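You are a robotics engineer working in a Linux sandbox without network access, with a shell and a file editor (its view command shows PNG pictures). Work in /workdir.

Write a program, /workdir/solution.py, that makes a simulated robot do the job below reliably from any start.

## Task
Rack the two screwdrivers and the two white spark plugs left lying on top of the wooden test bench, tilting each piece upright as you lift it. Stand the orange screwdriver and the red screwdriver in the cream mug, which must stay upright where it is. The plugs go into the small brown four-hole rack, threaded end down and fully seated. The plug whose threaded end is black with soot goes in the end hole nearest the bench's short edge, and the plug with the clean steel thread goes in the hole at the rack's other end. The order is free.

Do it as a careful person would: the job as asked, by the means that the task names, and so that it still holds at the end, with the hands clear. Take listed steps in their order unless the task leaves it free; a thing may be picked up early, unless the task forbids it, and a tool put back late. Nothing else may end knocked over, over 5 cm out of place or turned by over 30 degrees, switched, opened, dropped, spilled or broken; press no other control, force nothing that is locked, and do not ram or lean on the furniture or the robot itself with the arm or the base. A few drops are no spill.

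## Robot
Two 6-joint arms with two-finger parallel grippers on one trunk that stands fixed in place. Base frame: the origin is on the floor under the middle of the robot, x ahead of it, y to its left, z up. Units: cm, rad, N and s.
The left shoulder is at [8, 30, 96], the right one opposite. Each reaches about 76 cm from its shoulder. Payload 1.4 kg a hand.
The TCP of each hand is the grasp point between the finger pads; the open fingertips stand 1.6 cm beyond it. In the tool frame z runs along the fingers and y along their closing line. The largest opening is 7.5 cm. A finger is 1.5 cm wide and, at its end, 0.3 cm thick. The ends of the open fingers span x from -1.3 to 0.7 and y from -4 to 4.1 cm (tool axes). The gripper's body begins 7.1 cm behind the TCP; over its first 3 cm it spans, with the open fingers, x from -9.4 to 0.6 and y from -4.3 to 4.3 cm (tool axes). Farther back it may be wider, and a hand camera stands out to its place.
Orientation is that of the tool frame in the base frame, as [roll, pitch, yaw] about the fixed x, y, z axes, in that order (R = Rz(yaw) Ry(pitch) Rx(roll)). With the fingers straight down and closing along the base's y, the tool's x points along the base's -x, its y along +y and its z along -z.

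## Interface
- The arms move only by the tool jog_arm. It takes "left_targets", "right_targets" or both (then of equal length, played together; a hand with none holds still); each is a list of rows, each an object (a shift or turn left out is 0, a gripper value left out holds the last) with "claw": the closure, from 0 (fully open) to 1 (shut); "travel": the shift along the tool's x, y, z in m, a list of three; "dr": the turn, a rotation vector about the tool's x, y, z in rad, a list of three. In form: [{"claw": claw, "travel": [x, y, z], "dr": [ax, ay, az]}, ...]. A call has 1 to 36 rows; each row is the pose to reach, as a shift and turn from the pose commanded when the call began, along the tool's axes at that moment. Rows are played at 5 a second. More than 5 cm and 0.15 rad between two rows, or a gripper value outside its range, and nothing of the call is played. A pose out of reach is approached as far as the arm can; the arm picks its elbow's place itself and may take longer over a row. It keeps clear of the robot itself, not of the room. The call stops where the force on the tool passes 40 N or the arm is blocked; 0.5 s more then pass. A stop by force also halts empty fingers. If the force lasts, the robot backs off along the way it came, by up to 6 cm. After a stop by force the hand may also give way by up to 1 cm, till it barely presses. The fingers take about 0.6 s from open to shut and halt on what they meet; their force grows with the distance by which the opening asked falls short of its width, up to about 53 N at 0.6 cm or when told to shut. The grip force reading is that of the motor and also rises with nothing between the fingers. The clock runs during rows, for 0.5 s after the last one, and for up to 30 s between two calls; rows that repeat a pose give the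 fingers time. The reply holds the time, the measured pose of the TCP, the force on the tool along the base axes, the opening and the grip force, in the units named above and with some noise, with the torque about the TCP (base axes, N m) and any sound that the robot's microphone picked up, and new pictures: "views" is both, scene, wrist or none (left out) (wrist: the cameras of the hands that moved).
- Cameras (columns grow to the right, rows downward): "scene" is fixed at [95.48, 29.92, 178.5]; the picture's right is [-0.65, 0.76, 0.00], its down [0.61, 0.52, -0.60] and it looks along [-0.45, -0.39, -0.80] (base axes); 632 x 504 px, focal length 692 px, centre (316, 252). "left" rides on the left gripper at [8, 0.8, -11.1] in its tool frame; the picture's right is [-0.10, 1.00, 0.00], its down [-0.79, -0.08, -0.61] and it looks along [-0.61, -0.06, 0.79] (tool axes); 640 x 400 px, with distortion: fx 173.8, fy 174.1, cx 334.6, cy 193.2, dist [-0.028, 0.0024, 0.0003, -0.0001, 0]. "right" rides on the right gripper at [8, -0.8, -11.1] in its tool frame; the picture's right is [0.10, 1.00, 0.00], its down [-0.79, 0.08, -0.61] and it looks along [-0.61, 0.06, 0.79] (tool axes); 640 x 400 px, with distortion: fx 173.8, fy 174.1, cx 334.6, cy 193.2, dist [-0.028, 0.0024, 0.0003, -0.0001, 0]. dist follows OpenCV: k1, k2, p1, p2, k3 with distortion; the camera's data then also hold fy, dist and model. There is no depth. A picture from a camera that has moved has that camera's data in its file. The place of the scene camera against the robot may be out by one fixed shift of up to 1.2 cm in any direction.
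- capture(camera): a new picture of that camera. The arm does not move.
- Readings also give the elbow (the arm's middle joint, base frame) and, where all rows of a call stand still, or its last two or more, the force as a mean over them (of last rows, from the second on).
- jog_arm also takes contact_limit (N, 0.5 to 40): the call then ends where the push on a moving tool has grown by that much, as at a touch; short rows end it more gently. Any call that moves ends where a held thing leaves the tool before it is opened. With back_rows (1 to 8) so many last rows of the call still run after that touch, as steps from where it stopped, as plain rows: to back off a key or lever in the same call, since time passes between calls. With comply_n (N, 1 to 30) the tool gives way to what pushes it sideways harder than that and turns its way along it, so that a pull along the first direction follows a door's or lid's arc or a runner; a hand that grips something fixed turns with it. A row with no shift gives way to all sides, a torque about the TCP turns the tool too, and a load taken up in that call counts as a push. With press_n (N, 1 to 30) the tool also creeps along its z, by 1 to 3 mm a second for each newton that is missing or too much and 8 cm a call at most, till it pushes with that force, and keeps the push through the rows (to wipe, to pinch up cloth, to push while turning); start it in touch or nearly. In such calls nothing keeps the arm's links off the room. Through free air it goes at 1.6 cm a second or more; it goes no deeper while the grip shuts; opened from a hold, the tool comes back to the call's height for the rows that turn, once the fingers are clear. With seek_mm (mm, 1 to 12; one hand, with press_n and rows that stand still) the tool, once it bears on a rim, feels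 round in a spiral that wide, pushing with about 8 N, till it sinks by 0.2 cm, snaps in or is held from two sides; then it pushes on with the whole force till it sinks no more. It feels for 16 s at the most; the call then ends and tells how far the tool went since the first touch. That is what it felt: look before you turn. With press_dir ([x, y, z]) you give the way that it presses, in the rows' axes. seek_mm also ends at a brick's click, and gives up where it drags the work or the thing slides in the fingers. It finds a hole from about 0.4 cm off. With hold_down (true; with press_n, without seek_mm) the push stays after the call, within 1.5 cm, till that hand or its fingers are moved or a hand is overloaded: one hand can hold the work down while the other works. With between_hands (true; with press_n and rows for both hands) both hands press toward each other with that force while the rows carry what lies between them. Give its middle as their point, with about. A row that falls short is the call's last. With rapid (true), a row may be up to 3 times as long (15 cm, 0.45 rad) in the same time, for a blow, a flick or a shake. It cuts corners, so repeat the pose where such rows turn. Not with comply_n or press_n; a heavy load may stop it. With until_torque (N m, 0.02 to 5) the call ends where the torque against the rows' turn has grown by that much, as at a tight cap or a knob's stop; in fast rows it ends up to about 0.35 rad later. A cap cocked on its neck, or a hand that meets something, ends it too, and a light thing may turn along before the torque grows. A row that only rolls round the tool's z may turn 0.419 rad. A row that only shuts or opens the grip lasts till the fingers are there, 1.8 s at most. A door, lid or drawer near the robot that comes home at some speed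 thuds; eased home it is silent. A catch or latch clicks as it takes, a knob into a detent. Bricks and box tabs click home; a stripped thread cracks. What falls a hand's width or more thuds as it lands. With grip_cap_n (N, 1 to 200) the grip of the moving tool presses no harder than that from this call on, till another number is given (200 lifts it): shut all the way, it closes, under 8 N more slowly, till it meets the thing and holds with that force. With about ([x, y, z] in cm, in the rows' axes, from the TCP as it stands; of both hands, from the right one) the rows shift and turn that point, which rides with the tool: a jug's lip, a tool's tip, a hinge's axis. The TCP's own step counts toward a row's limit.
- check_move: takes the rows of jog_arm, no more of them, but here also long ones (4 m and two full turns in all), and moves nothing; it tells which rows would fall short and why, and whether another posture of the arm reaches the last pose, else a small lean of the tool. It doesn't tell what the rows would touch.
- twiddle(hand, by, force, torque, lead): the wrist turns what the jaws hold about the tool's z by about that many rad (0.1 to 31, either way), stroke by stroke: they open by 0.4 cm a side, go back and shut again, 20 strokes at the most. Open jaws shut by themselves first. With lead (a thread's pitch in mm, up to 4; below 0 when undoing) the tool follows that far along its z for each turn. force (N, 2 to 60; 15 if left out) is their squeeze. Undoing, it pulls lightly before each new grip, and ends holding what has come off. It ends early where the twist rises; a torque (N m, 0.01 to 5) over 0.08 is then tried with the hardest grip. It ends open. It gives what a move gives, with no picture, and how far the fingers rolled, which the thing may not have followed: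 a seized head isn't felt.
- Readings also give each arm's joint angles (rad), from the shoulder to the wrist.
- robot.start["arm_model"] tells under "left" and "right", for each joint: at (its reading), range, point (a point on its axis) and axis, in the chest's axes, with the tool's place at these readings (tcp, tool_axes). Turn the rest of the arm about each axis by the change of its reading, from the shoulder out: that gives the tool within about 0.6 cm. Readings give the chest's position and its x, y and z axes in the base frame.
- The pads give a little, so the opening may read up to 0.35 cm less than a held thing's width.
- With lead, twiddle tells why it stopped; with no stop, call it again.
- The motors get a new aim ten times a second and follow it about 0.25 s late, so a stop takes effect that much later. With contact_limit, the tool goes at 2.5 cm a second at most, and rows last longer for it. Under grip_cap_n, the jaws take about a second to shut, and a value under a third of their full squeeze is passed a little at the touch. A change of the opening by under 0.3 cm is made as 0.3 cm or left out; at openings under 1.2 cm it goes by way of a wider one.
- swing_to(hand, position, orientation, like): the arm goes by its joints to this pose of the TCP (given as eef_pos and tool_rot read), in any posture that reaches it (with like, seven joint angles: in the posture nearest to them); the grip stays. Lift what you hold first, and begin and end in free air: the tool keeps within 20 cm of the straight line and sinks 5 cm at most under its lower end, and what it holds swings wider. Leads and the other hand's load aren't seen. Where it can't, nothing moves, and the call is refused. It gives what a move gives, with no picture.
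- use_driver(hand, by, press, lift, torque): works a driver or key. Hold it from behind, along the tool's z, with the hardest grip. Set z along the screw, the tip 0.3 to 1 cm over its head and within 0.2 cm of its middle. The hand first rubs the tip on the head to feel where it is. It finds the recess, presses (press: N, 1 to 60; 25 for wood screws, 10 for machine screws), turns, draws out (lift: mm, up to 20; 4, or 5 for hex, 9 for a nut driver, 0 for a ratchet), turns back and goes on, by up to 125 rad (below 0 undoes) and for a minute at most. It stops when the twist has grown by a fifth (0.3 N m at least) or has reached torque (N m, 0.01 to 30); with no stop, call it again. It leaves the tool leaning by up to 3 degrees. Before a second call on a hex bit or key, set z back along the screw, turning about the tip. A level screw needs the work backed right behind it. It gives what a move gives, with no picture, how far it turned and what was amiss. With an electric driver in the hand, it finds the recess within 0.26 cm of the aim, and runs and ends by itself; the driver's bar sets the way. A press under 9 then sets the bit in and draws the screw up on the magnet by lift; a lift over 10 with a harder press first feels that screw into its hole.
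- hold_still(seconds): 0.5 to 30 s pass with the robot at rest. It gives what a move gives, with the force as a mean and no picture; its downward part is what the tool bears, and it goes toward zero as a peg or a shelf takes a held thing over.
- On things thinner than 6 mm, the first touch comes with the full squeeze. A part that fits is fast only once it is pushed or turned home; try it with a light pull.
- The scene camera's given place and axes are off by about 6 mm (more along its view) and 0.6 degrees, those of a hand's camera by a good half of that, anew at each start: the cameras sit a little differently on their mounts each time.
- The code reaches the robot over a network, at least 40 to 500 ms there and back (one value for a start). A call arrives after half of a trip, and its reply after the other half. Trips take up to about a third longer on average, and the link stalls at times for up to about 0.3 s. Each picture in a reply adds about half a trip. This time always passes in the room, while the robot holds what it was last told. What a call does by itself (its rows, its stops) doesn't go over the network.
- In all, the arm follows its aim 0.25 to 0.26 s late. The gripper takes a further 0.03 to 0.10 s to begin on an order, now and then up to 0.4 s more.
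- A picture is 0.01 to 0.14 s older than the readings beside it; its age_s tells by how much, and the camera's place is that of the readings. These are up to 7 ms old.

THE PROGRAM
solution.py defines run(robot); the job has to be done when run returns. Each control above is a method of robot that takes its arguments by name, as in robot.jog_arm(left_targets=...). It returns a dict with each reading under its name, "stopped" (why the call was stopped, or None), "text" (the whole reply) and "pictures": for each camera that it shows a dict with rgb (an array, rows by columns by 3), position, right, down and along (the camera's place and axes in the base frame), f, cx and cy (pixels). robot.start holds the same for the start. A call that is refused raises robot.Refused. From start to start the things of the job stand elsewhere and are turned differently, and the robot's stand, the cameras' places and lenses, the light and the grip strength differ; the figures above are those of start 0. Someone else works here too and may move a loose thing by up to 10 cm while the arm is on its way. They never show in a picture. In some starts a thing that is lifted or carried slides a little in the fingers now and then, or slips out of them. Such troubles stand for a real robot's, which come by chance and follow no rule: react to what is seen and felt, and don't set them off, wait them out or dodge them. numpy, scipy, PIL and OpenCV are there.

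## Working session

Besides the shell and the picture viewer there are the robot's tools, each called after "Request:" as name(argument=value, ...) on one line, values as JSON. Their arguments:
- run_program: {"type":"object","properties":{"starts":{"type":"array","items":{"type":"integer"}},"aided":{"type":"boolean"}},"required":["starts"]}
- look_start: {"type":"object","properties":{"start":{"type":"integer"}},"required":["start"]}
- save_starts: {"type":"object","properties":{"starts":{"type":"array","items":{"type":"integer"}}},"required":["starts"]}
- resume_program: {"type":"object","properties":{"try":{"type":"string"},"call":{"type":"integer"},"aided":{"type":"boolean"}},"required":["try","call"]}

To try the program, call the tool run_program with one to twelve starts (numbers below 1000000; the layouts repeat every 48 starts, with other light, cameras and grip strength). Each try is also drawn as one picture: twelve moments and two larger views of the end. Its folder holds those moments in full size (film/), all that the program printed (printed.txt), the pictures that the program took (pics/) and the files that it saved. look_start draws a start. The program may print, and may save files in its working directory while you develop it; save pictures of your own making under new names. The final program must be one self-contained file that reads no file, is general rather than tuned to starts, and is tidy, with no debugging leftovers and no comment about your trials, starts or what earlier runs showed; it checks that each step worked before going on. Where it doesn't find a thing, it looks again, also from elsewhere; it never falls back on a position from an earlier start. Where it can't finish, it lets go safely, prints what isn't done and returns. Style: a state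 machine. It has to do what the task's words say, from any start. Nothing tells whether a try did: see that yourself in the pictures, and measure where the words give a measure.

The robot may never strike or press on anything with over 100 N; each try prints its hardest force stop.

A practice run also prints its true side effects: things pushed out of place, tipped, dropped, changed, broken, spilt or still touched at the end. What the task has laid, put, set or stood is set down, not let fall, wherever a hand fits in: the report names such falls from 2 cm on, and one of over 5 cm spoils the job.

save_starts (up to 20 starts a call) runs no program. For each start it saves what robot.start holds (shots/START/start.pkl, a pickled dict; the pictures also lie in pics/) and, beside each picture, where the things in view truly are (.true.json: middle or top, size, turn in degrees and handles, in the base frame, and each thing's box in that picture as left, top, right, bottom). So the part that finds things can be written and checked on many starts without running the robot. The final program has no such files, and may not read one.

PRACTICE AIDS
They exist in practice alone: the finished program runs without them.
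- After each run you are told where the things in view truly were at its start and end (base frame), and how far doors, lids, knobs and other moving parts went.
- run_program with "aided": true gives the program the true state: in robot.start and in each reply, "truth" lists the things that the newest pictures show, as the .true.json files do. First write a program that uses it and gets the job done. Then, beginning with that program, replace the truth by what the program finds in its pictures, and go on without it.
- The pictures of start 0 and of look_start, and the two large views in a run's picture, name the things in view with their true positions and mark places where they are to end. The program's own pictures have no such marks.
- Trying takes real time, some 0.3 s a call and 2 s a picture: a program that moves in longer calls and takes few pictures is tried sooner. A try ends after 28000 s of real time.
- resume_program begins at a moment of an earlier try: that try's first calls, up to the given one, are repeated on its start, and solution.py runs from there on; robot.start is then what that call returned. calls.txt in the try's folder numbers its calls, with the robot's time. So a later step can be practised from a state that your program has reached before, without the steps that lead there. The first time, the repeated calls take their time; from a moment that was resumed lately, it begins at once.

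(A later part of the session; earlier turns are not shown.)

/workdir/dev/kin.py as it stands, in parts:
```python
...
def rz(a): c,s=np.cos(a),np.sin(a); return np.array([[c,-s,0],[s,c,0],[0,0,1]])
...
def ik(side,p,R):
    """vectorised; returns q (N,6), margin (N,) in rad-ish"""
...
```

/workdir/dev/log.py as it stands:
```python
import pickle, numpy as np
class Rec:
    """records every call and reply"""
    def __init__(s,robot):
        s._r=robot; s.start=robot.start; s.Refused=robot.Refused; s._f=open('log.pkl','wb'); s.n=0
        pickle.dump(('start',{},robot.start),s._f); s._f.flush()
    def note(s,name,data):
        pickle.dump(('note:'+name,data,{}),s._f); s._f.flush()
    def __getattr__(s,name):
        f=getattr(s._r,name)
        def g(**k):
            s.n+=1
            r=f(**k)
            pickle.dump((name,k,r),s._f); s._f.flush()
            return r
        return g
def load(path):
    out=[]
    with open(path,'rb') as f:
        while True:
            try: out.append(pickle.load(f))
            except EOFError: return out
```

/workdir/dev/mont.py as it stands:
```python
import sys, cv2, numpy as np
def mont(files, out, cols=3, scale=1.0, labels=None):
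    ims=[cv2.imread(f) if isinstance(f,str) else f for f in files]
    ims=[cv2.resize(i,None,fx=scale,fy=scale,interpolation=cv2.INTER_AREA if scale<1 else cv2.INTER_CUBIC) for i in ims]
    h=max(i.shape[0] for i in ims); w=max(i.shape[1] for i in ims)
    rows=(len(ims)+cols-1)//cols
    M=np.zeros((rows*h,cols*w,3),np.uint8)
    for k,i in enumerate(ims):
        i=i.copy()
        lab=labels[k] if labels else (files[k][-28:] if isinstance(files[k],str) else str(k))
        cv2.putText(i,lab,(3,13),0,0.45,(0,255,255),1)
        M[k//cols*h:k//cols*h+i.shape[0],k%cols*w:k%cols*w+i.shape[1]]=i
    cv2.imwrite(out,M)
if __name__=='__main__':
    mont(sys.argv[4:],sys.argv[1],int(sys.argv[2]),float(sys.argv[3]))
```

```bash
cd /workdir; ls runs/003_start0 runs/003_start0/pics | head -80; cat runs/003_start0/printed.txt | cut -c1-260 | head -120; head -20 runs/003_start0/calls.txt | cut -c1-200
```

```text
runs/003_start0:
calls.txt
film
film.png
log.pkl
pics
printed.txt
solution.py

runs/003_start0/pics:
000_left.json
000_left.png
000_right.json
000_right.png
000_scene.json
000_scene.png
003_right.json
003_right.png
004_scene.json
004_scene.png
005_right.json
005_right.png
005_scene.json
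005_scene.png
006_right.json
006_right.png
007_right.json
007_right.png
007_scene.json
007_scene.png
008_right.json
008_right.png
050_right.json
050_right.png
051_right.json
051_right.png
051_scene.json
051_scene.png
052_right.json
052_right.png
053_right.json
053_right.png
054_right.json
054_right.png
055_right.json
055_right.png
055_scene.json
055_scene.png
056_right.json
056_right.png
056_scene.json
056_scene.png
057_right.json
057_right.png
057_scene.json
057_scene.png
058_right.json
058_right.png
058_scene.json
058_scene.png
/workdir/runs/003_start0 <class '__main__.Robot'> ['Refused', 'start']
1 t 1.4 cmd [ 39.96 -30.06  98.56] err [ 0.08 -0.13 -0.29] [ 0.06  0.29 -0.07] dq [-0.003  0.007  0.002 -0.005 -0.    -0.001] F [1.4, 0.6, 0.1] None
time: 1.4
left_eef_pos: [30.69, 30.02, 88.66]
left_tool_rot: [-3.133, 0.007, -3.142]
left_force: [-0.5, 1.0, 0.3]
left_wrist_torque: [0.0, -0.01, 0.01]
left_grip_width: 7.51
left_grip_force: 0.0
left_joint angles: [-0.005, 0.134, 0.0, 2.061, 0.939, 1.562, -0.005]
left_elbow: [11.5, 30.0, 122.23]
right_eef_pos: [40.04, -30.19, 98.27]
right_tool_rot: [3.134, 0.007, 3.142]
right_force: [1.4, 0.6, 0.1]
right_wrist_torque: [-0.01, -0.07, -0.05]
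right_grip_width: 7.51
right_grip_force: 0.2
right_joint angles: [-0.007, 0.436, 0.0, 1.279, 1.419, 1.564, -0.007]
right_elbow: [19.19, -30.08, 119.91]
right joints allow a turn about the tool's z of: [2.094, -2.094]
chest position: [-0.01, 0.01, 96.01]
chest axes: [[1.0, 0.0, 0.0], [0.0, 1.0, 0.0], [0.0, 0.0, 1.0]]
2 t 2.3 cmd [ 42. -22. 102.] err [ 0.1  -0.11 -0.14] [-0.03  0.3  -0.45] dq [-0.004  0.009 -0.004  0.003  0.001  0.004] F [4.5, 2.1, 2.3] None
time: 2.3
left_eef_pos: [30.69, 30.06, 88.66]
left_tool_rot: [-3.133, 0.007, -3.14]
left_force: [1.6, -0.5, 0.3]
left_wrist_torque: [-0.01, 0.0, 0.02]
left_grip_width: 7.51
left_grip_force: 0.0
left_joint angles: [-0.007, 0.134, 0.0, 2.061, 0.939, 1.562, -0.005]
left_elbow: [11.5, 30.0, 122.23]
right_eef_pos: [42.1, -22.11, 101.86]
right_tool_rot: [3.14, 0.295, -2.75]
right_force: [4.5, 2.1, 2.3]
right_wrist_torque: [-0.02, 0.01, -0.08]
right_grip_width: 7.51
right_grip_force: 0.1
right_joint angles: [0.211, 0.288, 0.0, 1.332, 1.234, 1.517, -0.173]
right_elbow: [15.28, -28.0, 121.29]
chest position: [-0.02, 0.01, 96.01]
chest axes: [[1.0, 0.0, 0.0001], [0.0, 1.0, 0.0], [-0.0001, 0.0, 1.0]]
taken dict_keys(['stopped', 'text', 'taken', 'truth', 'pictures'])
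5 t 4.4 cmd [ 47. -10.  96.] err [ 0.03 -0.05  0.32] [ 0.48 -0.61  0.13] dq [-0.003 -0.017  0.017 -0.014 -0.005 -0.005] F [-11.3, -5.9, -4.4] None
6 t 5.6 cmd [45. -9. 92.] err [-0.06 -0.02 -0.41] [-0.1   0.76  0.13] dq [-0.002  0.013 -0.005  0.005 -0.006 -0.003] F [10.2, 4.4, 1.4] None
7 t 8.2 cmd [45. -9. 92.] err [ 0.1  -0.21 -0.05] [-0.17 -0.09 -0.55] dq [-0.004 -0.002  0.003 -0.003  0.003  0.003] F [-8.8, -4.1, -2.6] None
8 t 9.4 cmd [45.  -9.  90.5] err [ 0.11 -0.05  0.34] [ 0.4  -0.09  0.22] dq [-0.003 -0.004 -0.008  0.005 -0.005 -0.008] F [-8.3, -5.1, -1.9] None
9 t 10.2 cmd [45.1 -9.  90.5] err [ 0.02 -0.02  0.35] [ 0.52 -0.09  0.22] dq [-0.002 -0.009  0.001  0.002 -0.005 -0.007] F [-5.8, -3.6, -0.9] None
10 t 11.0 cmd [45.2 -9.  90.5] err [ 0.07 -0.01  0.34] [ 0.52 -0.21  0.1 ] dq [-0.003 -0.007 -0.002  0.001 -0.005 -0.006] F [-8.5, -5.5, -0.9] None
11 t 11.8 cmd [45.3 -9.  90.5] err [-0.01  0.02  0.37] [ 0.52 -0.2   0.22] dq [-0.002 -0.01   0.004 -0.001 -0.005 -0.005] F [-6.4, -3.7, -1.2] None
12 t 12.6 cmd [45.4 -9.  90.5] err [-0.01  0.05  0.39] [ 0.52 -0.2   0.22] dq [-0.001 -0.008 -0.003  0.002 -0.005 -0.004] F [-6.4, -4.6, -1.5] None
13 t 13.4 cmd [45.3 -9.  90.5] err [0.1  0.04 0.34] [ 0.52 -0.2   0.22] dq [-0.002 -0.003 -0.008  0.004 -0.005 -0.005] F [4.7, 3.5, 2.5] None
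14 t 14.2 cmd [45.2 -9.  90.5] err [0.03 0.   0.11] [0.23 0.32 0.22] dq [-0.003  0.003 -0.01   0.008 -0.005 -0.006] F [1.8, 1.5, 1.1] None
15 t 15.0 cmd [45.1 -9.  90.5] err [-0.03 -0.03 -0.12] [-0.    0.61  0.22] dq [-0.002  0.008 -0.008  0.009 -0.005 -0.005] F [3.6, 1.5, 1.2] None
16 t 15.8 cmd [45.  -9.  90.5] err [-0.01 -0.05 -0.29] [-0.12  0.72  0.22] dq [-0.003  0.013 -0.012  0.008 -0.005 -0.006] F [3.5, 2.6, 1.7] None
17 t 16.7 cmd [44.9 -9.  90.5] err [ 0.   -0.12 -0.45] [-0.17  1.01  0.22] dq [-0.004  0.018 -0.013  0.011 -0.005 -0.008] F [5.8, 2.7, 0.7] None
18 t 17.5 cmd [44.8 -9.  90.5] err [ 0.02 -0.14 -0.47] [-0.29  1.01  0.21] dq [-0.006  0.019 -0.013  0.011 -0.005 -0.009] F [6.3, 2.9, 1.0] None
19 t 18.3 cmd [44.8 -8.9 90.5] err [-0.07 -0.13 -0.5 ] [-0.29  1.12  0.21] dq [-0.003  0.016 -0.007  0.008 -0.005 -0.008] F [2.7, 1.9, 0.1] None
20 t 19.1 cmd [44.8 -8.8 90.5] err [-0.05 -0.18 -0.45] [-0.17  1.01  0.22] dq [-0.005  0.013 -0.004  0.008 -0.005 -0.009] F [-1.6, -1.3, -1.8] None
21 t 19.9 cmd [44.8 -8.7 90.5] err [-0.07 -0.27 -0.44] [-0.17  0.89  0.22] dq [-0.007  0.01   0.002  0.004 -0.005 -0.011] F [-1.2, -1.8, -1.5] None
22 t 20.7 cmd [44.8 -8.6 90.5] err [-0.07 -0.24 -0.39] [-0.12  0.78  0.27] dq [-0.006  0.007  0.006  0.001 -0.005 -0.009] F [-1.8, -2.0, -1.5] None
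23 t 21.5 cmd [44.8 -8.7 90.5] err [-0.07 -0.14 -0.37] [-0.12  0.78  0.27] dq [-0.004  0.008  0.001  0.006 -0.005 -0.007] F [2.6, 0.0, -1.0] None
24 t 22.3 cmd [44.8 -8.8 90.5] err [-0.04 -0.05 -0.37] [-0.12  0.78  0.22] dq [-0.002  0.013 -0.007  0.006 -0.005 -0.005] F [2.4, 1.0, -0.5] None
25 t 23.1 cmd [44.8 -8.9 90.5] err [-0.05  0.04 -0.47] [-0.12  0.78  0.22] dq [-0.002  0.016 -0.007  0.005 -0.005 -0.006] F [4.8, 3.5, 1.4] None
26 t 23.9 cmd [44.8 -9.  90.5] err [-0.06  0.14 -0.46] [-0.12  0.78  0.22] dq [-0.001  0.017 -0.013  0.008 -0.005 -0.002] F [4.3, 3.0, 1.4] None
27 t 24.7 cmd [44.8 -9.1 90.5] err [-0.1   0.11 -0.57] [-0.23  1.01  0.1 ] dq [ 0.001  0.02  -0.011  0.006 -0.005 -0.002] F [5.5, 4.3, 0.9] None
28 t 25.5 cmd [44.8 -9.2 90.5] err [-0.13  0.11 -0.55] [-0.29  1.01  0.1 ] dq [ 0.002  0.02  -0.012  0.01  -0.005 -0.   ] F [5.8, 4.0, 0.6] None
29 t 26.3 cmd [44.8 -9.2 90.6] err [-0.2   0.   -0.71] [-0.29  0.89 -0.01] dq [-0.     0.013  0.009 -0.005 -0.005 -0.   ] F [5.5, 2.8, -0.2] None
30 t 27.1 cmd [44.8 -9.2 90.7] err [-0.2   0.   -0.78] [-0.29  1.01 -0.01] dq [ 0.002  0.013  0.01  -0.005 -0.005 -0.   ] F [-1.0, -0.7, -1.9] None
31 t 27.9 cmd [44.8 -9.2 90.8] err [-0.16  0.   -0.75] [-0.29  0.89 -0.01] dq [-0.     0.013  0.008 -0.006 -0.005 -0.   ] F [-4.1, -2.8, -3.4] None
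32 t 28.7 cmd [44.8 -9.2 90.9] err [-0.2   0.01 -0.8 ] [-0.29  0.89 -0.01] dq [ 0.002  0.011  0.012 -0.008 -0.005 -0.   ] F [-0.5, 0.4, -2.1] None
33 t 29.5 cmd [44.8 -9.2 91. ] err [-0.16  0.06 -0.68] [-0.17  0.78  0.1 ] dq [ 0.002  0.011  0.009 -0.007 -0.005 -0.   ] F [-0.7, -1.6, -2.6] None
34 t 30.4 cmd [44.8 -9.2 91.1] err [-0.15  0.11 -0.59] [-0.12  0.72  0.1 ] dq [ 0.002  0.011  0.007 -0.005 -0.005 -0.   ] F [4.9, 3.7, 0.4] None
35 t 31.2 cmd [44.8 -9.2 91.2] err [-0.18  0.06 -0.65] [-0.23  0.78  0.1 ] dq [ 0.002  0.01   0.01  -0.006 -0.005 -0.   ] F [-1.4, -0.6, -2.0] None
36 t 32.0 cmd [44.8 -9.2 91.3] err [-0.16  0.03 -0.75] [-0.23  0.78 -0.01] dq [-0.     0.01   0.015 -0.01  -0.005 -0.   ] F [-0.7, 0.1, -1.5] None
37 t 32.8 cmd [44.8 -9.2 91.2] err [-0.15  0.03 -0.64] [-0.23  0.78 -0.01] dq [-0.     0.01   0.01  -0.006 -0.005 -0.   ] F [-0.4, 0.0, -2.0] None
38 t 33.6 cmd [44.8 -9.2 91.1] err [-0.12  0.1  -0.57] [-0.12  0.72  0.1 ] dq [ 0.002  0.011  0.004 -0.004 -0.005 -0.   ] F [3.9, 2.0, 1.0] None
39 t 34.4 cmd [44.8 -9.2 91. ] err [-0.09  0.04 -0.47] [-0.11  0.72 -0.01] dq [-0.     0.011 -0.     0.    -0.005 -0.   ] F [3.2, 1.8, 0.4] None
40 t 35.2 cmd [44.8 -9.2 90.9] err [-0.1   0.04 -0.36] [-0.11  0.72 -0.01] dq [-0.     0.011 -0.005  0.004 -0.005 -0.   ] F [2.9, 1.2, 0.8] None
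41 t 36.0 cmd [44.8 -9.2 90.8] err [-0.09  0.08 -0.36] [-0.12  0.61  0.1 ] dq [ 0.002  0.011 -0.006  0.003 -0.005 -0.   ] F [4.7, 4.4, 0.1] None
42 t 36.8 cmd [44.8 -9.2 90.7] err [-0.11  0.05 -0.47] [-0.23  0.72 -0.01] dq [-0.     0.011 -0.001  0.    -0.005 -0.   ] F [4.7, 2.5, 0.9] None
43 t 37.8 cmd [44.8 -9.2 90.6] err [-0.1   0.09 -0.42] [-0.12  0.61  0.1 ] dq [ 0.002  0.011 -0.003  0.001 -0.004 -0.   ] F [5.4, 2.7, 0.9] None
44 t 38.6 cmd [44.8 -9.2 90.5] err [-0.1   0.09 -0.32] [-0.12  0.61  0.1 ] dq [ 0.002  0.011 -0.007  0.006 -0.004 -0.   ] F [4.0, 2.9, 1.2] None
45 t 39.6 cmd [47. -6. 98.] err [ 0.03 -1.28 -4.64] [ 2.47 -3.41  0.03] dq [-0.023 -0.171  0.463 -0.366 -0.005 -0.025] F [-9.1, -6.7, -5.5] None
46 t 42.0 cmd [52.  4. 96.] err [-1.37 -2.08 -5.08] [-0.24  0.7   0.39] dq [-0.02  -0.153  0.472 -0.307 -0.016 -0.019] F [10.7, 5.7, 0.8] None
47 t 43.1 cmd [53.  7. 93.] err [-2.22 -4.33 -2.45] [-1.68  1.5  -0.12] dq [-0.038 -0.372  0.791 -0.378 -0.012 -0.035] F [-8.5, -10.8, 8.0] None
48 t 45.3 cmd [ 56. -11.  95.] err [-1.41 -1.58 -5.46] [0.31 0.38 0.33] dq [-0.023 -0.094  0.377 -0.278 -0.02  -0.023] F [9.1, 3.8, -0.6] None
49 t 47.0 cmd [ 55. -25.  95.] err [-1.32 -1.45 -4.9 ] [ 0.54 -0.    0.78] dq [-0.036 -0.039  0.258 -0.219 -0.031 -0.039] F [9.5, 1.2, 0.3] None
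50 t 49.0 cmd [ 70. -16. 105.] err [-1.81 -2.12 -4.44] [ 0.04 -0.17 -0.12] dq [-0.032 -0.156  0.45  -0.296 -0.028 -0.014] F [-5.9, -2.3, -1.5] None
51 t 50.4 cmd [ 76. -14. 105.] err [-1.7  -2.18 -4.34] [-0.2   0.19  0.07] dq [-0.033 -0.116  0.381 -0.261 -0.033 -0.008] F [-11.6, -2.7, -0.5] None
52 t 53.9 cmd [ 76. -14. 105.] err [-1.46 -1.74 -3.39] [-0.11 -1.23  0.07] dq [-0.027 -0.045  0.24  -0.214 -0.027 -0.009] F [-1.9, 0.3, 1.0] None
53 t 57.8 cmd [ 50. -20. 105.] err [-1.23 -2.   -5.12] [ 0.31 -0.05 -0.24] dq [-0.042 -0.175  0.488 -0.312 -0.02  -0.033] F [1.2, 0.0, -0.9] None
1 1.4 s jog_arm
2 2.3 s swing_to
3 2.4 s capture
4 2.6 s capture
5 4.4 s jog_arm
6 5.6 s jog_arm
7 8.2 s jog_arm
8 9.4 s jog_arm
9 10.2 s jog_arm
10 11.0 s jog_arm
11 11.8 s jog_arm
12 12.6 s jog_arm
13 13.4 s jog_arm
14 14.2 s jog_arm
15 15.0 s jog_arm
16 15.8 s jog_arm
17 16.7 s jog_arm
18 17.5 s jog_arm
19 18.3 s jog_arm
20 19.1 s jog_arm
```

View /workdir/runs/003_start0/film.png

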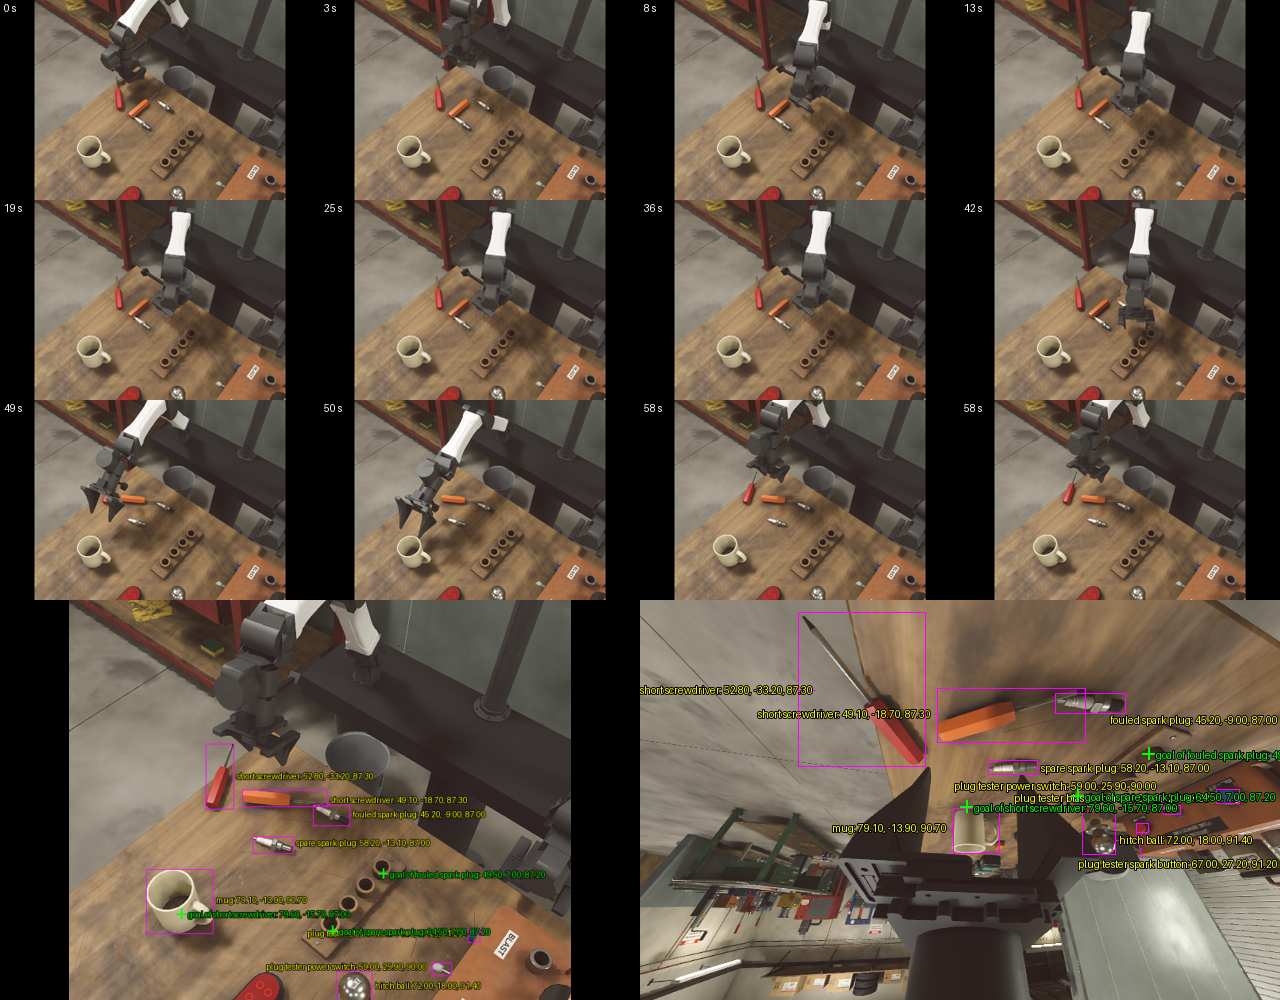

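```bash
cd /workdir; python3 - <<'E'
import sys; sys.path.insert(0,'dev')
from log import load
from kin import *
L=load('runs/003_start0/log.pkl')
for i in [45,47]:
    print(i,[l for l in L[i][2]['text'].split('\n') if not l.startswith('left')]); print([k for k in L[i][2] if not k.startswith('left')])
print(L[45][1])
print(ik('right',[47,-6,98],rz(np.pi/2)@np.diag([-1.,1,-1])))
print(L[3][2]['truth'])
E
python3 dev/mont.py dev/m1.png 2 1.5 runs/003_start0/pics/{005,006,007,008,051,052}_right.png
```

```text
45 ['time: 39.6', 'right_eef_pos: [47.03, -7.28, 93.36]', 'right_tool_rot: [-3.082, 0.043, -1.569]', 'right_force: [-9.1, -6.7, -5.5]', 'right_wrist_torque: [0.32, -0.45, 0.02]', 'right_grip_width: 7.51', 'right_grip_force: 0.0', 'right_joint angles: [0.583, 0.902, 0.0, 0.703, 1.463, 1.566, -0.99]', 'right_elbow: [25.0, -17.5, 112.41]', 'right hand out of reach, approached as far as the arm can: row 2 (row 2: joint 4 at its end (1 is at the shoulder); short by 2.4 cm and 0.0 rad)', "right joints allow a turn about the tool's z of: [0.0, -1.047]", 'chest position: [-0.01, 0.01, 96.01]', 'chest axes: [[1.0, 0.0, 0.0], [0.0, 1.0, 0.0], [0.0, 0.0, 1.0]]']
['stopped', 'text', 'time', 'right_eef_pos', 'right_tool_rot', 'right_force', 'right_wrist_torque', 'right_grip_width', 'right_grip_force', 'right_joint angles', 'right_elbow', 'right hand out of reach, approached as far as the arm can', "right joints allow a turn about the tool's z of", 'chest position', 'chest axes', 'truth', 'pictures']
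47 ['time: 43.1', 'right_eef_pos: [50.78, 2.67, 90.55]', 'right_tool_rot: [-3.135, 0.561, -2.44]', 'right_force: [-8.5, -10.8, 8.0]', 'right_wrist_torque: [0.4, 0.19, 0.43]', 'right_grip_width: 7.48', 'right_grip_force: 0.1', 'right_joint angles: [0.625, 0.815, 0.0, 1.031, 0.737, 1.538, -0.065]', 'right_elbow: [23.2, -17.59, 114.11]', "right joints allow a turn about the tool's z of: [2.094, -1.92]", 'chest position: [-0.04, -0.01, 96.01]', 'chest axes: [[1.0, 0.0, 0.0003], [0.0, 1.0, 0.0002], [-0.0003, -0.0002, 1.0]]']
['stopped', 'text', 'time', 'right_eef_pos', 'right_tool_rot', 'right_force', 'right_wrist_torque', 'right_grip_width', 'right_grip_force', 'right_joint angles', 'right_elbow', "right joints allow a turn about the tool's z of", 'chest position', 'chest axes', 'truth', 'pictures']
{'right_targets': [{'travel': [np.float64(-0.010666666666666665), np.float64(-0.007333333333333343), np.float64(-0.025)], 'dr': [np.float64(0.0), np.float64(0.0), np.float64(0.0)]}, {'travel': [np.float64(-0.02133333333333333), np.float64(-0.014666666666666685), np.float64(-0.05)], 'dr': [np.float64(0.0), np.float64(0.0), np.float64(0.0)]}, {'travel': [np.float64(-0.031999999999999994), np.float64(-0.02200000000000003), np.float64(-0.075)], 'dr': [np.float64(0.0), np.float64(0.0), np.float64(0.0)]}], 'views': 'wrist'}
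(array([[ 0.60579828,  1.07263968,  0.2402    ,  1.82875297,  1.57079633,
        -0.96499805]]), array([-0.29275297]), array([-2.87498917]))
[{'name': 'spare spark plug', 'centre': [57.0, -11.0, 87.0], 'size': [2.4, 2.0, 8.2], 'yaw': 1.0, 'tilt': 90, 'foot_top_z': [86.0, 88.0]}, {'name': 'fourth plug rack hole', 'top': [64.5, 7.0, 87.2], 'size': [2.5, 2.5], 'yaw': 0.0}, {'name': 'short screwdriver', 'centre': [49.6, -16.5, 87.3], 'size': [3.0, 17.0, 2.6], 'yaw': 88.0, 'tilt': 0, 'foot_top_z': [86.0, 88.6]}, {'name': 'mug', 'centre': [78.5, -12.6, 90.7], 'size': [11.6, 7.8, 9.5], 'yaw': 107.0, 'tilt': 0, 'foot_top_z': [86.0, 95.5], 'handles': [[77.0, -7.4, 91.5]]}, {'name': 'short screwdriver', 'centre': [52.8, -28.6, 87.3], 'size': [3.0, 17.0, 2.6], 'yaw': 140.0, 'tilt': 0, 'foot_top_z': [86.0, 88.6]}, {'name': 'fouled spark plug', 'centre': [45.0, -9.1, 87.0], 'size': [2.4, 2.0, 8.2], 'yaw': 0.0, 'tilt': 90, 'foot_top_z': [86.0, 88.0]}, {'name': 'first plug rack hole', 'top': [49.5, 7.0, 87.2], 'size': [2.5, 2.5], 'yaw': 0.0}, {'name': 'plug tester blast button', 'centre': [51.0, 27.2, 91.2], 'handles': [[51.0, 26.6, 91.2]], 'moves': 'slides', 'axis': [0.0, 1.0, 0.0], 'now': -0.0, 'shut_open': [0.0, 0.5]}, {'name': 'plug tester power switch', 'centre': [59.0, 25.9, 90.0], 'handles': [[59.0, 25.5, 89.8]], 'moves': 'turns', 'axis': [-1.0, 0.0, 0.0], 'pivot': [59.0, 28.0, 91.0], 'now': -0.0, 'shut_open': [0.0, 50.0]}, {'name': 'hitch ball', 'centre': [72.0, 18.0, 91.4], 'size': [5.6, 5.6, 10.8], 'yaw': 0.0, 'tilt': 0, 'foot_top_z': [86.0, 96.8]}]
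```

View /workdir/dev/m1.png

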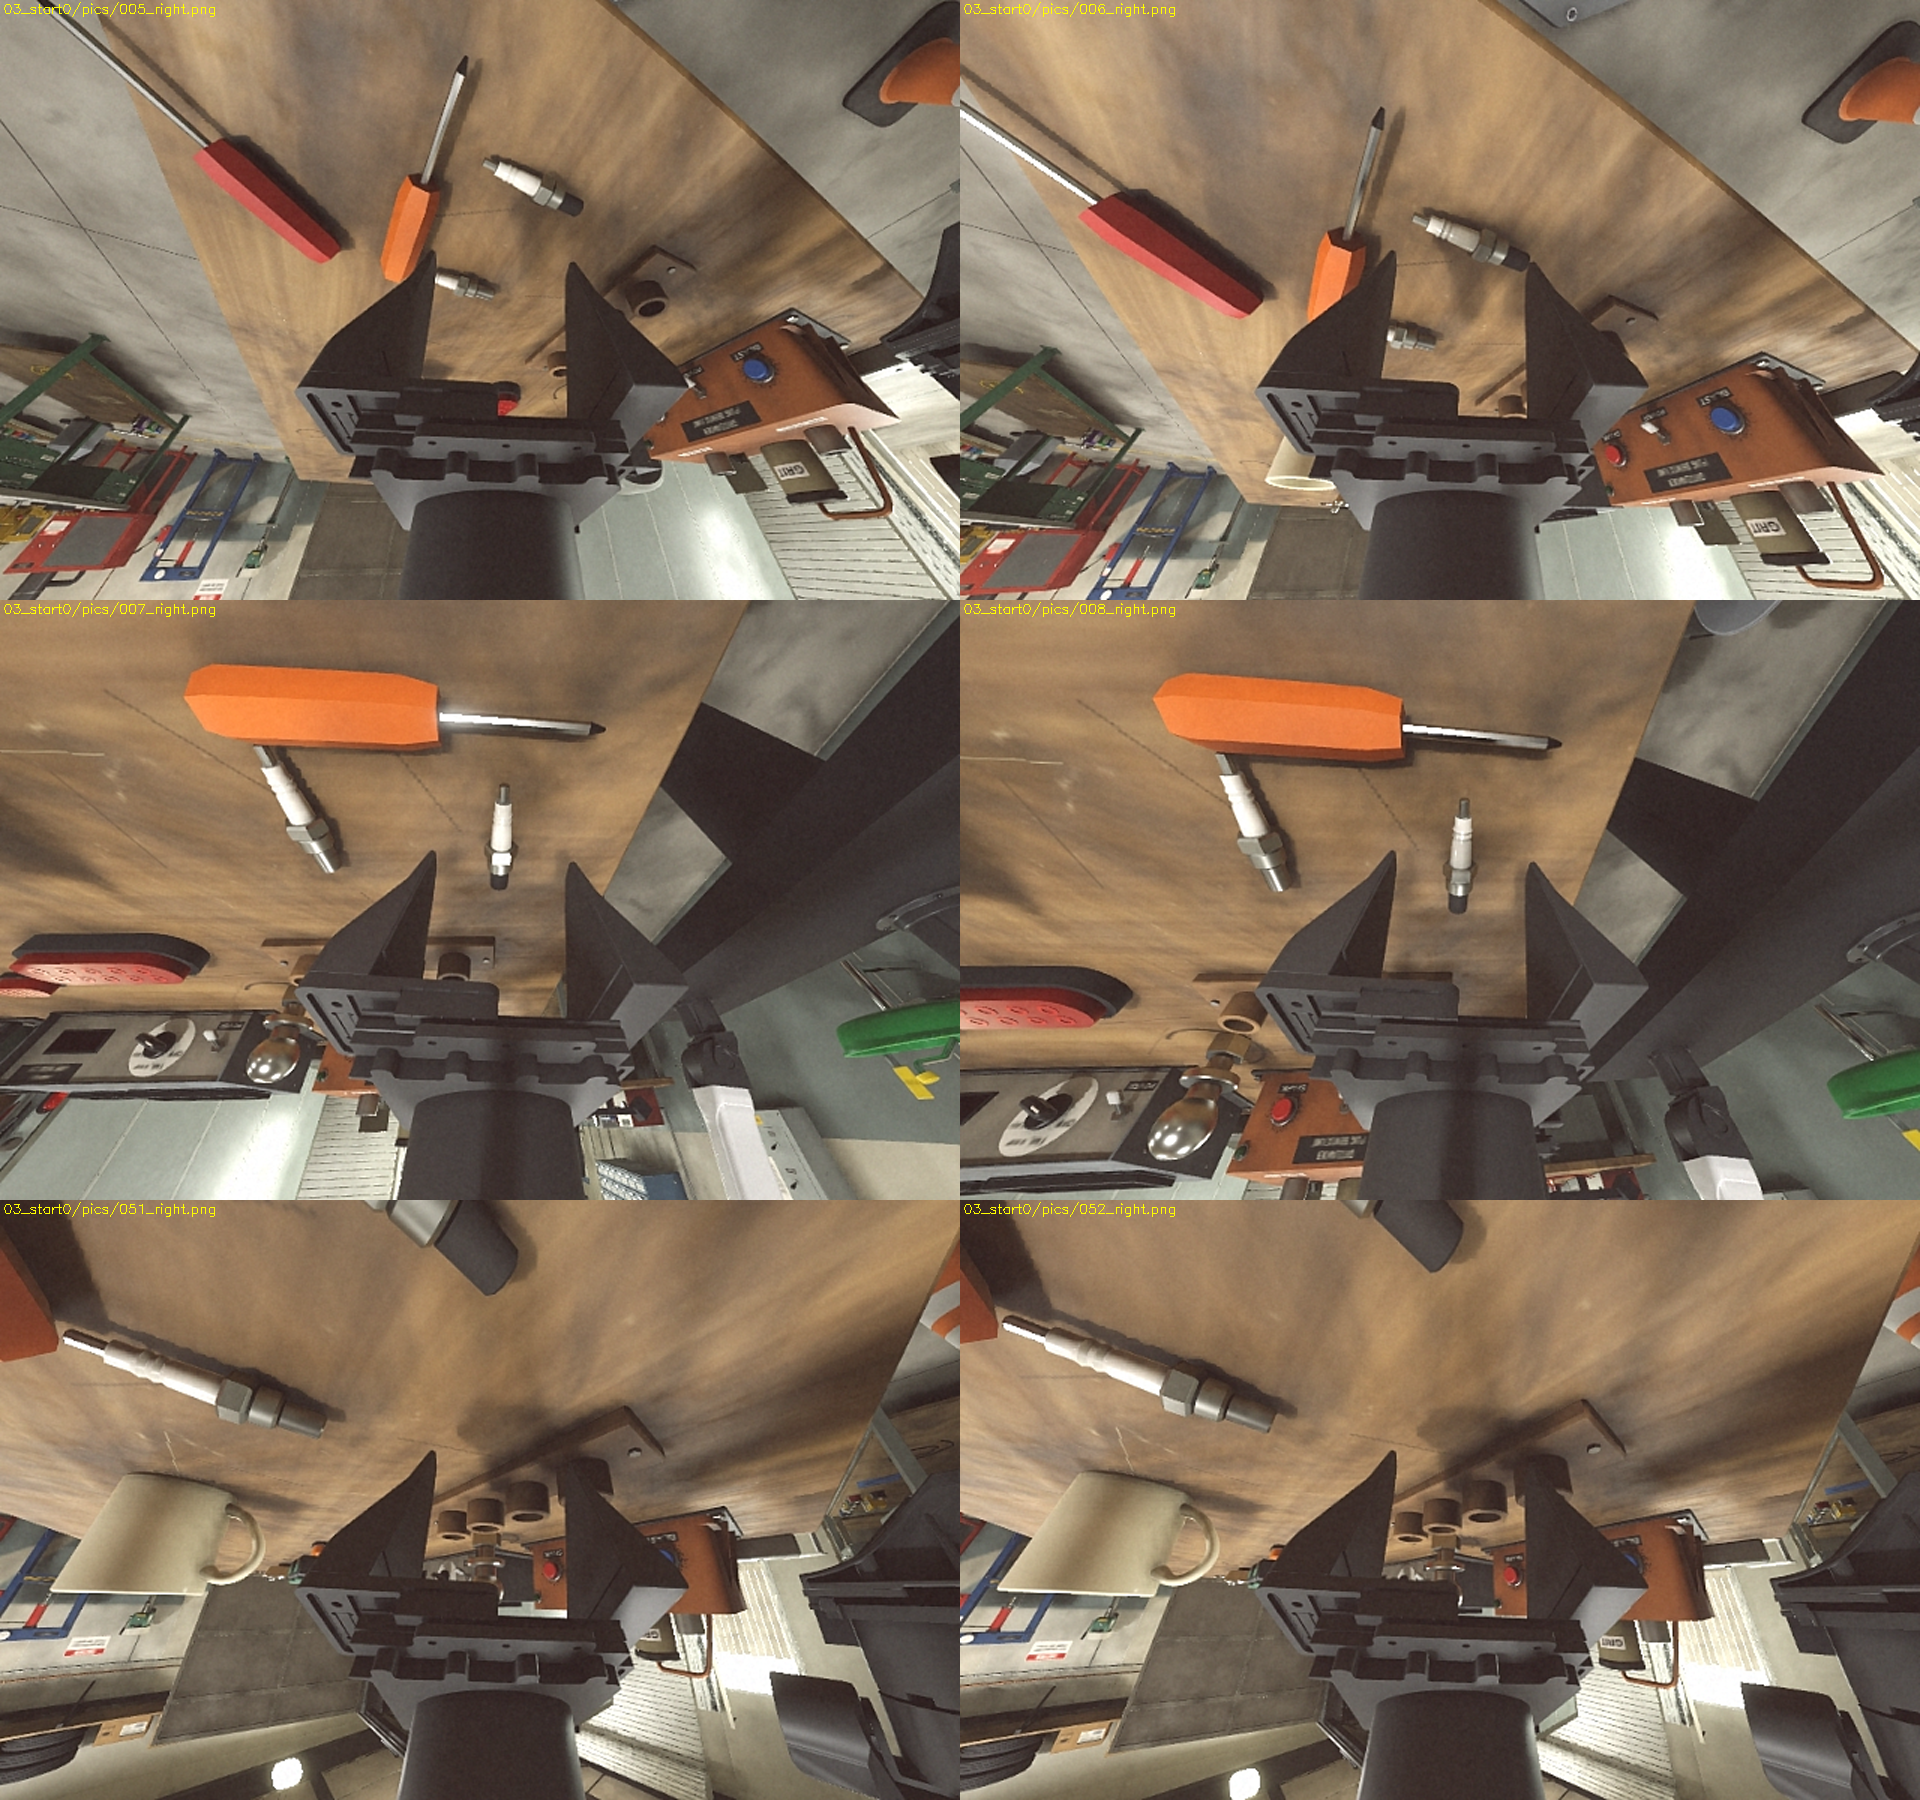

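```bash
cd /workdir; cat > dev/cam.py <<'E'
import numpy as np, cv2, json, pickle
from kin import *
class Cam:
    def __init__(s,p):
        s.rgb=p.get('rgb'); s.pos=np.array(p['position'],float)
        R=np.array([p['right'],p['down'],p['along']],float).T
        u,_,vt=np.linalg.svd(R); s.R=u@vt
        s.fx=p['f']; s.fy=p.get('fy',p['f']); s.cx=p['cx']; s.cy=p['cy']
        s.k=np.array(p.get('dist',np.zeros(5)),float)
    def moved(s,w,t):
        import copy; c=copy.copy(s); c.R=Rot.from_rotvec(w).as_matrix()@s.R; c.pos=s.pos+t; return c
    def proj(s,P):
        Q=(np.asarray(P,float)-s.pos)@s.R
        z=np.maximum(Q[...,2],1e-3); x=np.clip(Q[...,0]/z,-4,4); y=np.clip(Q[...,1]/z,-4,4)
        r2=x*x+y*y; k1,k2,p1,p2,k3=s.k; g=1+r2*(k1+r2*(k2+r2*k3))
        return np.stack([s.fx*(x*g+2*p1*x*y+p2*(r2+2*x*x))+s.cx,s.fy*(y*g+p1*(r2+2*y*y)+2*p2*x*y)+s.cy],-1)
    def ray(s,uv):
        uv=np.asarray(uv,float); xd=(uv[...,0]-s.cx)/s.fx; yd=(uv[...,1]-s.cy)/s.fy; x,y=xd,yd
        k1,k2,p1,p2,k3=s.k
        for _ in range(8):
            r2=x*x+y*y; g=1+r2*(k1+r2*(k2+r2*k3))
            x,y=(xd-2*p1*x*y-p2*(r2+2*x*x))/g,(yd-p1*(r2+2*y*y)-2*p2*x*y)/g
        return np.stack([x,y,np.ones_like(x)],-1)@s.R.T
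    def onz(s,uv,z):
        d=s.ray(uv); return s.pos+d*((z-s.pos[2])/d[...,2])[...,None]
    def ortho(s,x0,x1,y0,y1,z,res):
        X,Y=np.meshgrid(np.arange(x0,x1,res),np.arange(y0,y1,res),indexing='ij')
        uv=s.proj(np.stack([X,Y,np.full_like(X,z)],-1)).astype(np.float32)
        return cv2.remap(s.rgb,uv[...,0],uv[...,1],cv2.INTER_LINEAR)
def shot(s): return pickle.load(open(f'/workdir/shots/{s}/start.pkl','rb'))
def truth(s):
    T={}
    for c in ['scene','left','right']:
        for t in json.load(open(f'/workdir/shots/{s}/pics/000_{c}.true.json'))['things']:
            T[(t['name'],tuple(t.get('centre',t.get('top'))))]=t
    return list(T.values())
def bgr(i): return np.ascontiguousarray(i[...,::-1])
E
python3 - <<'E'
import sys; sys.path.insert(0,'dev')
from cam import *; from log import load; from mont import mont
L=load('runs/003_start0/log.pkl')
ims=[bgr(Cam(L[0][2]['pictures']['scene']).ortho(30,90,-42,25,86,0.1))]
for i in [3,5,7,8,46]:
    ims.append(bgr(Cam(L[i][2]['pictures']['right']).ortho(30,90,-42,25,86,0.1)))
mont(ims,'dev/m1.png',3,0.95)
E
```

```text
(no output)
```

View /workdir/dev/m1.png

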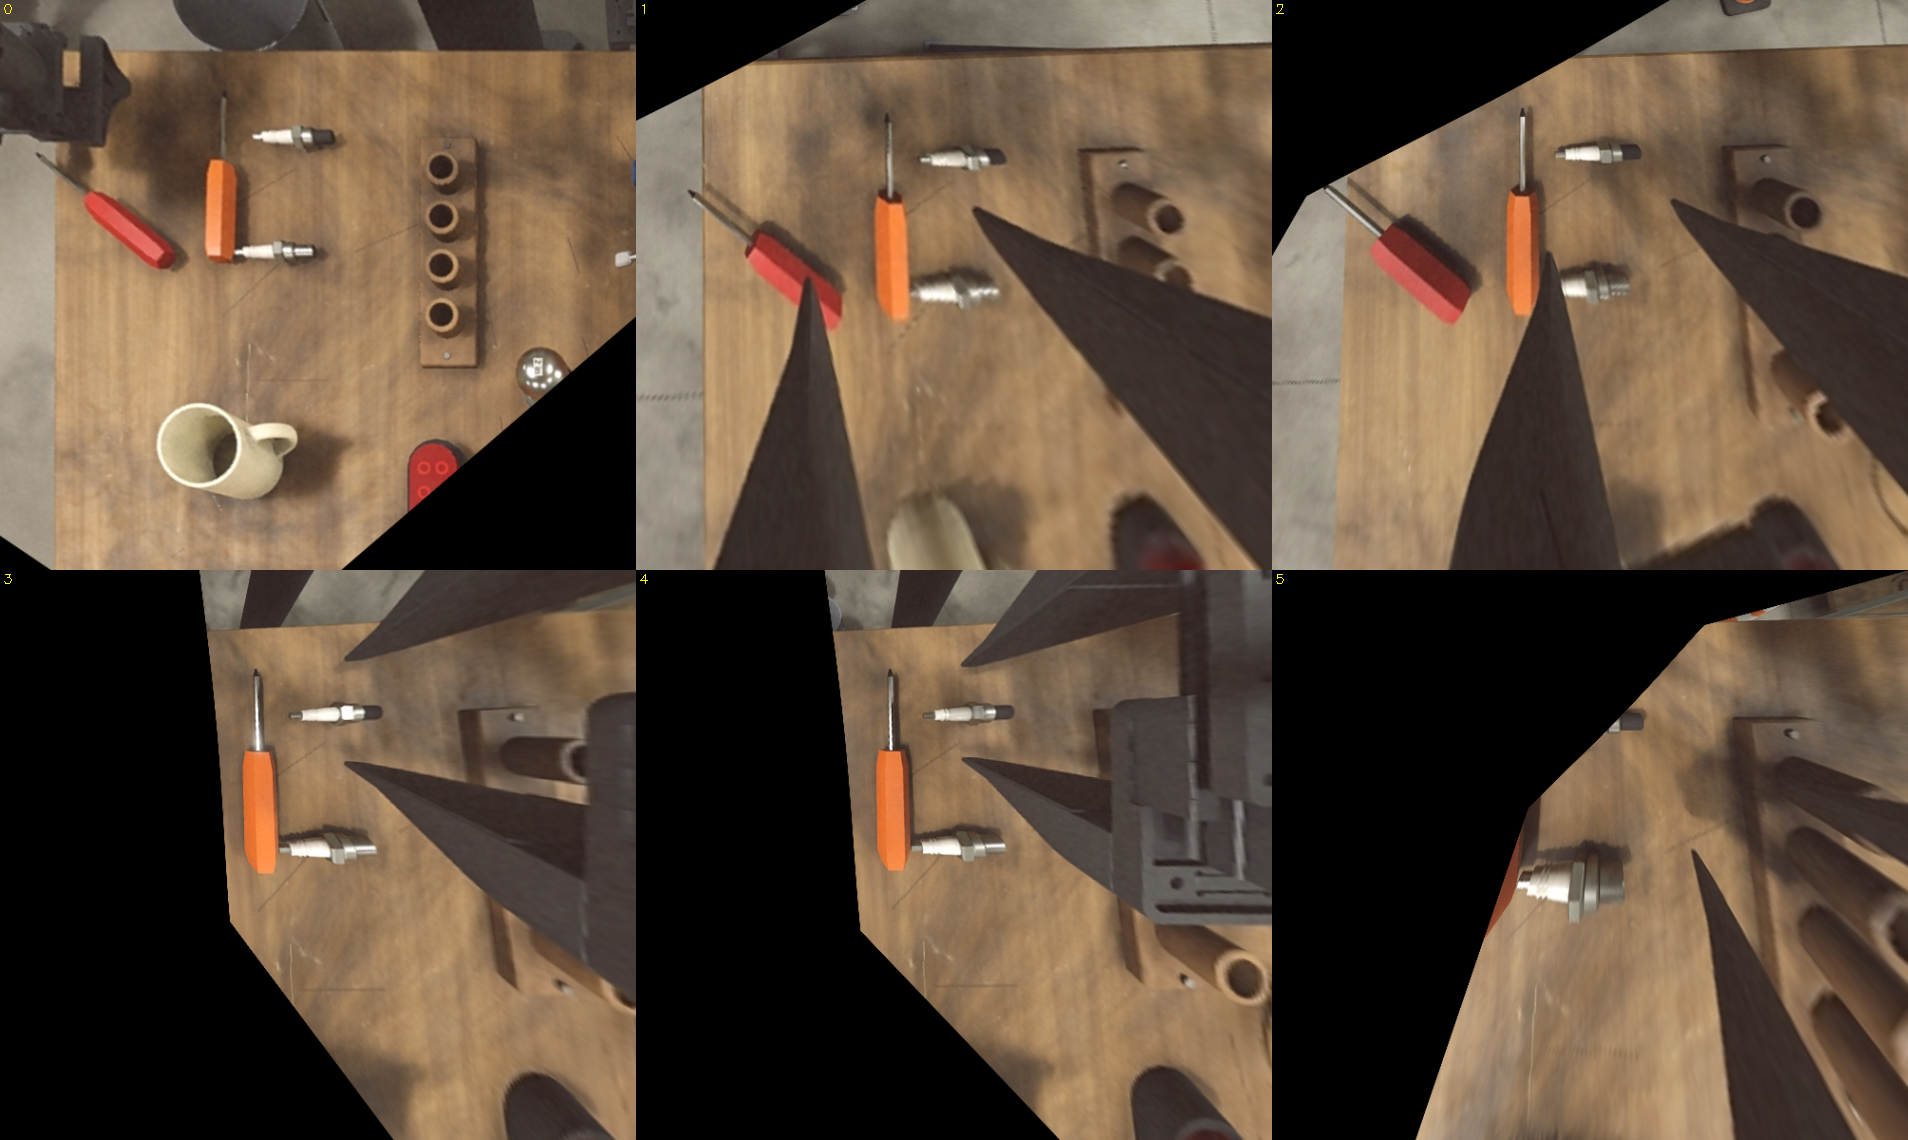

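```bash
cd /workdir; python3 - <<'E'
import sys; sys.path.insert(0,'dev')
from cam import *; from log import load; from mont import mont
L=load('runs/003_start0/log.pkl')
def bp(a,s1,s2): return cv2.GaussianBlur(a,(0,0),s1)-cv2.GaussianBlur(a,(0,0),s2)
ims=[];ims2=[]
for c in [L[0][2]['pictures']['scene'],L[3][2]['pictures']['right'],L[7][2]['pictures']['right']]:
    o=np.log(Cam(c).ortho(30,90,-42,25,86,0.1).astype(np.float32)+5)
    g=o.mean(2); ch=o[...,0]-o[...,2]
    ims.append(cv2.cvtColor(np.clip(128+bp(g,1.5,8)*2500,0,255).astype(np.uint8),cv2.COLOR_GRAY2BGR))
    ims2.append(cv2.cvtColor(np.clip(128+bp(ch,3,20)*1500,0,255).astype(np.uint8),cv2.COLOR_GRAY2BGR))
mont(ims+ims2,'dev/m1.png',3,0.95)
E
```

```text
(no output)
```

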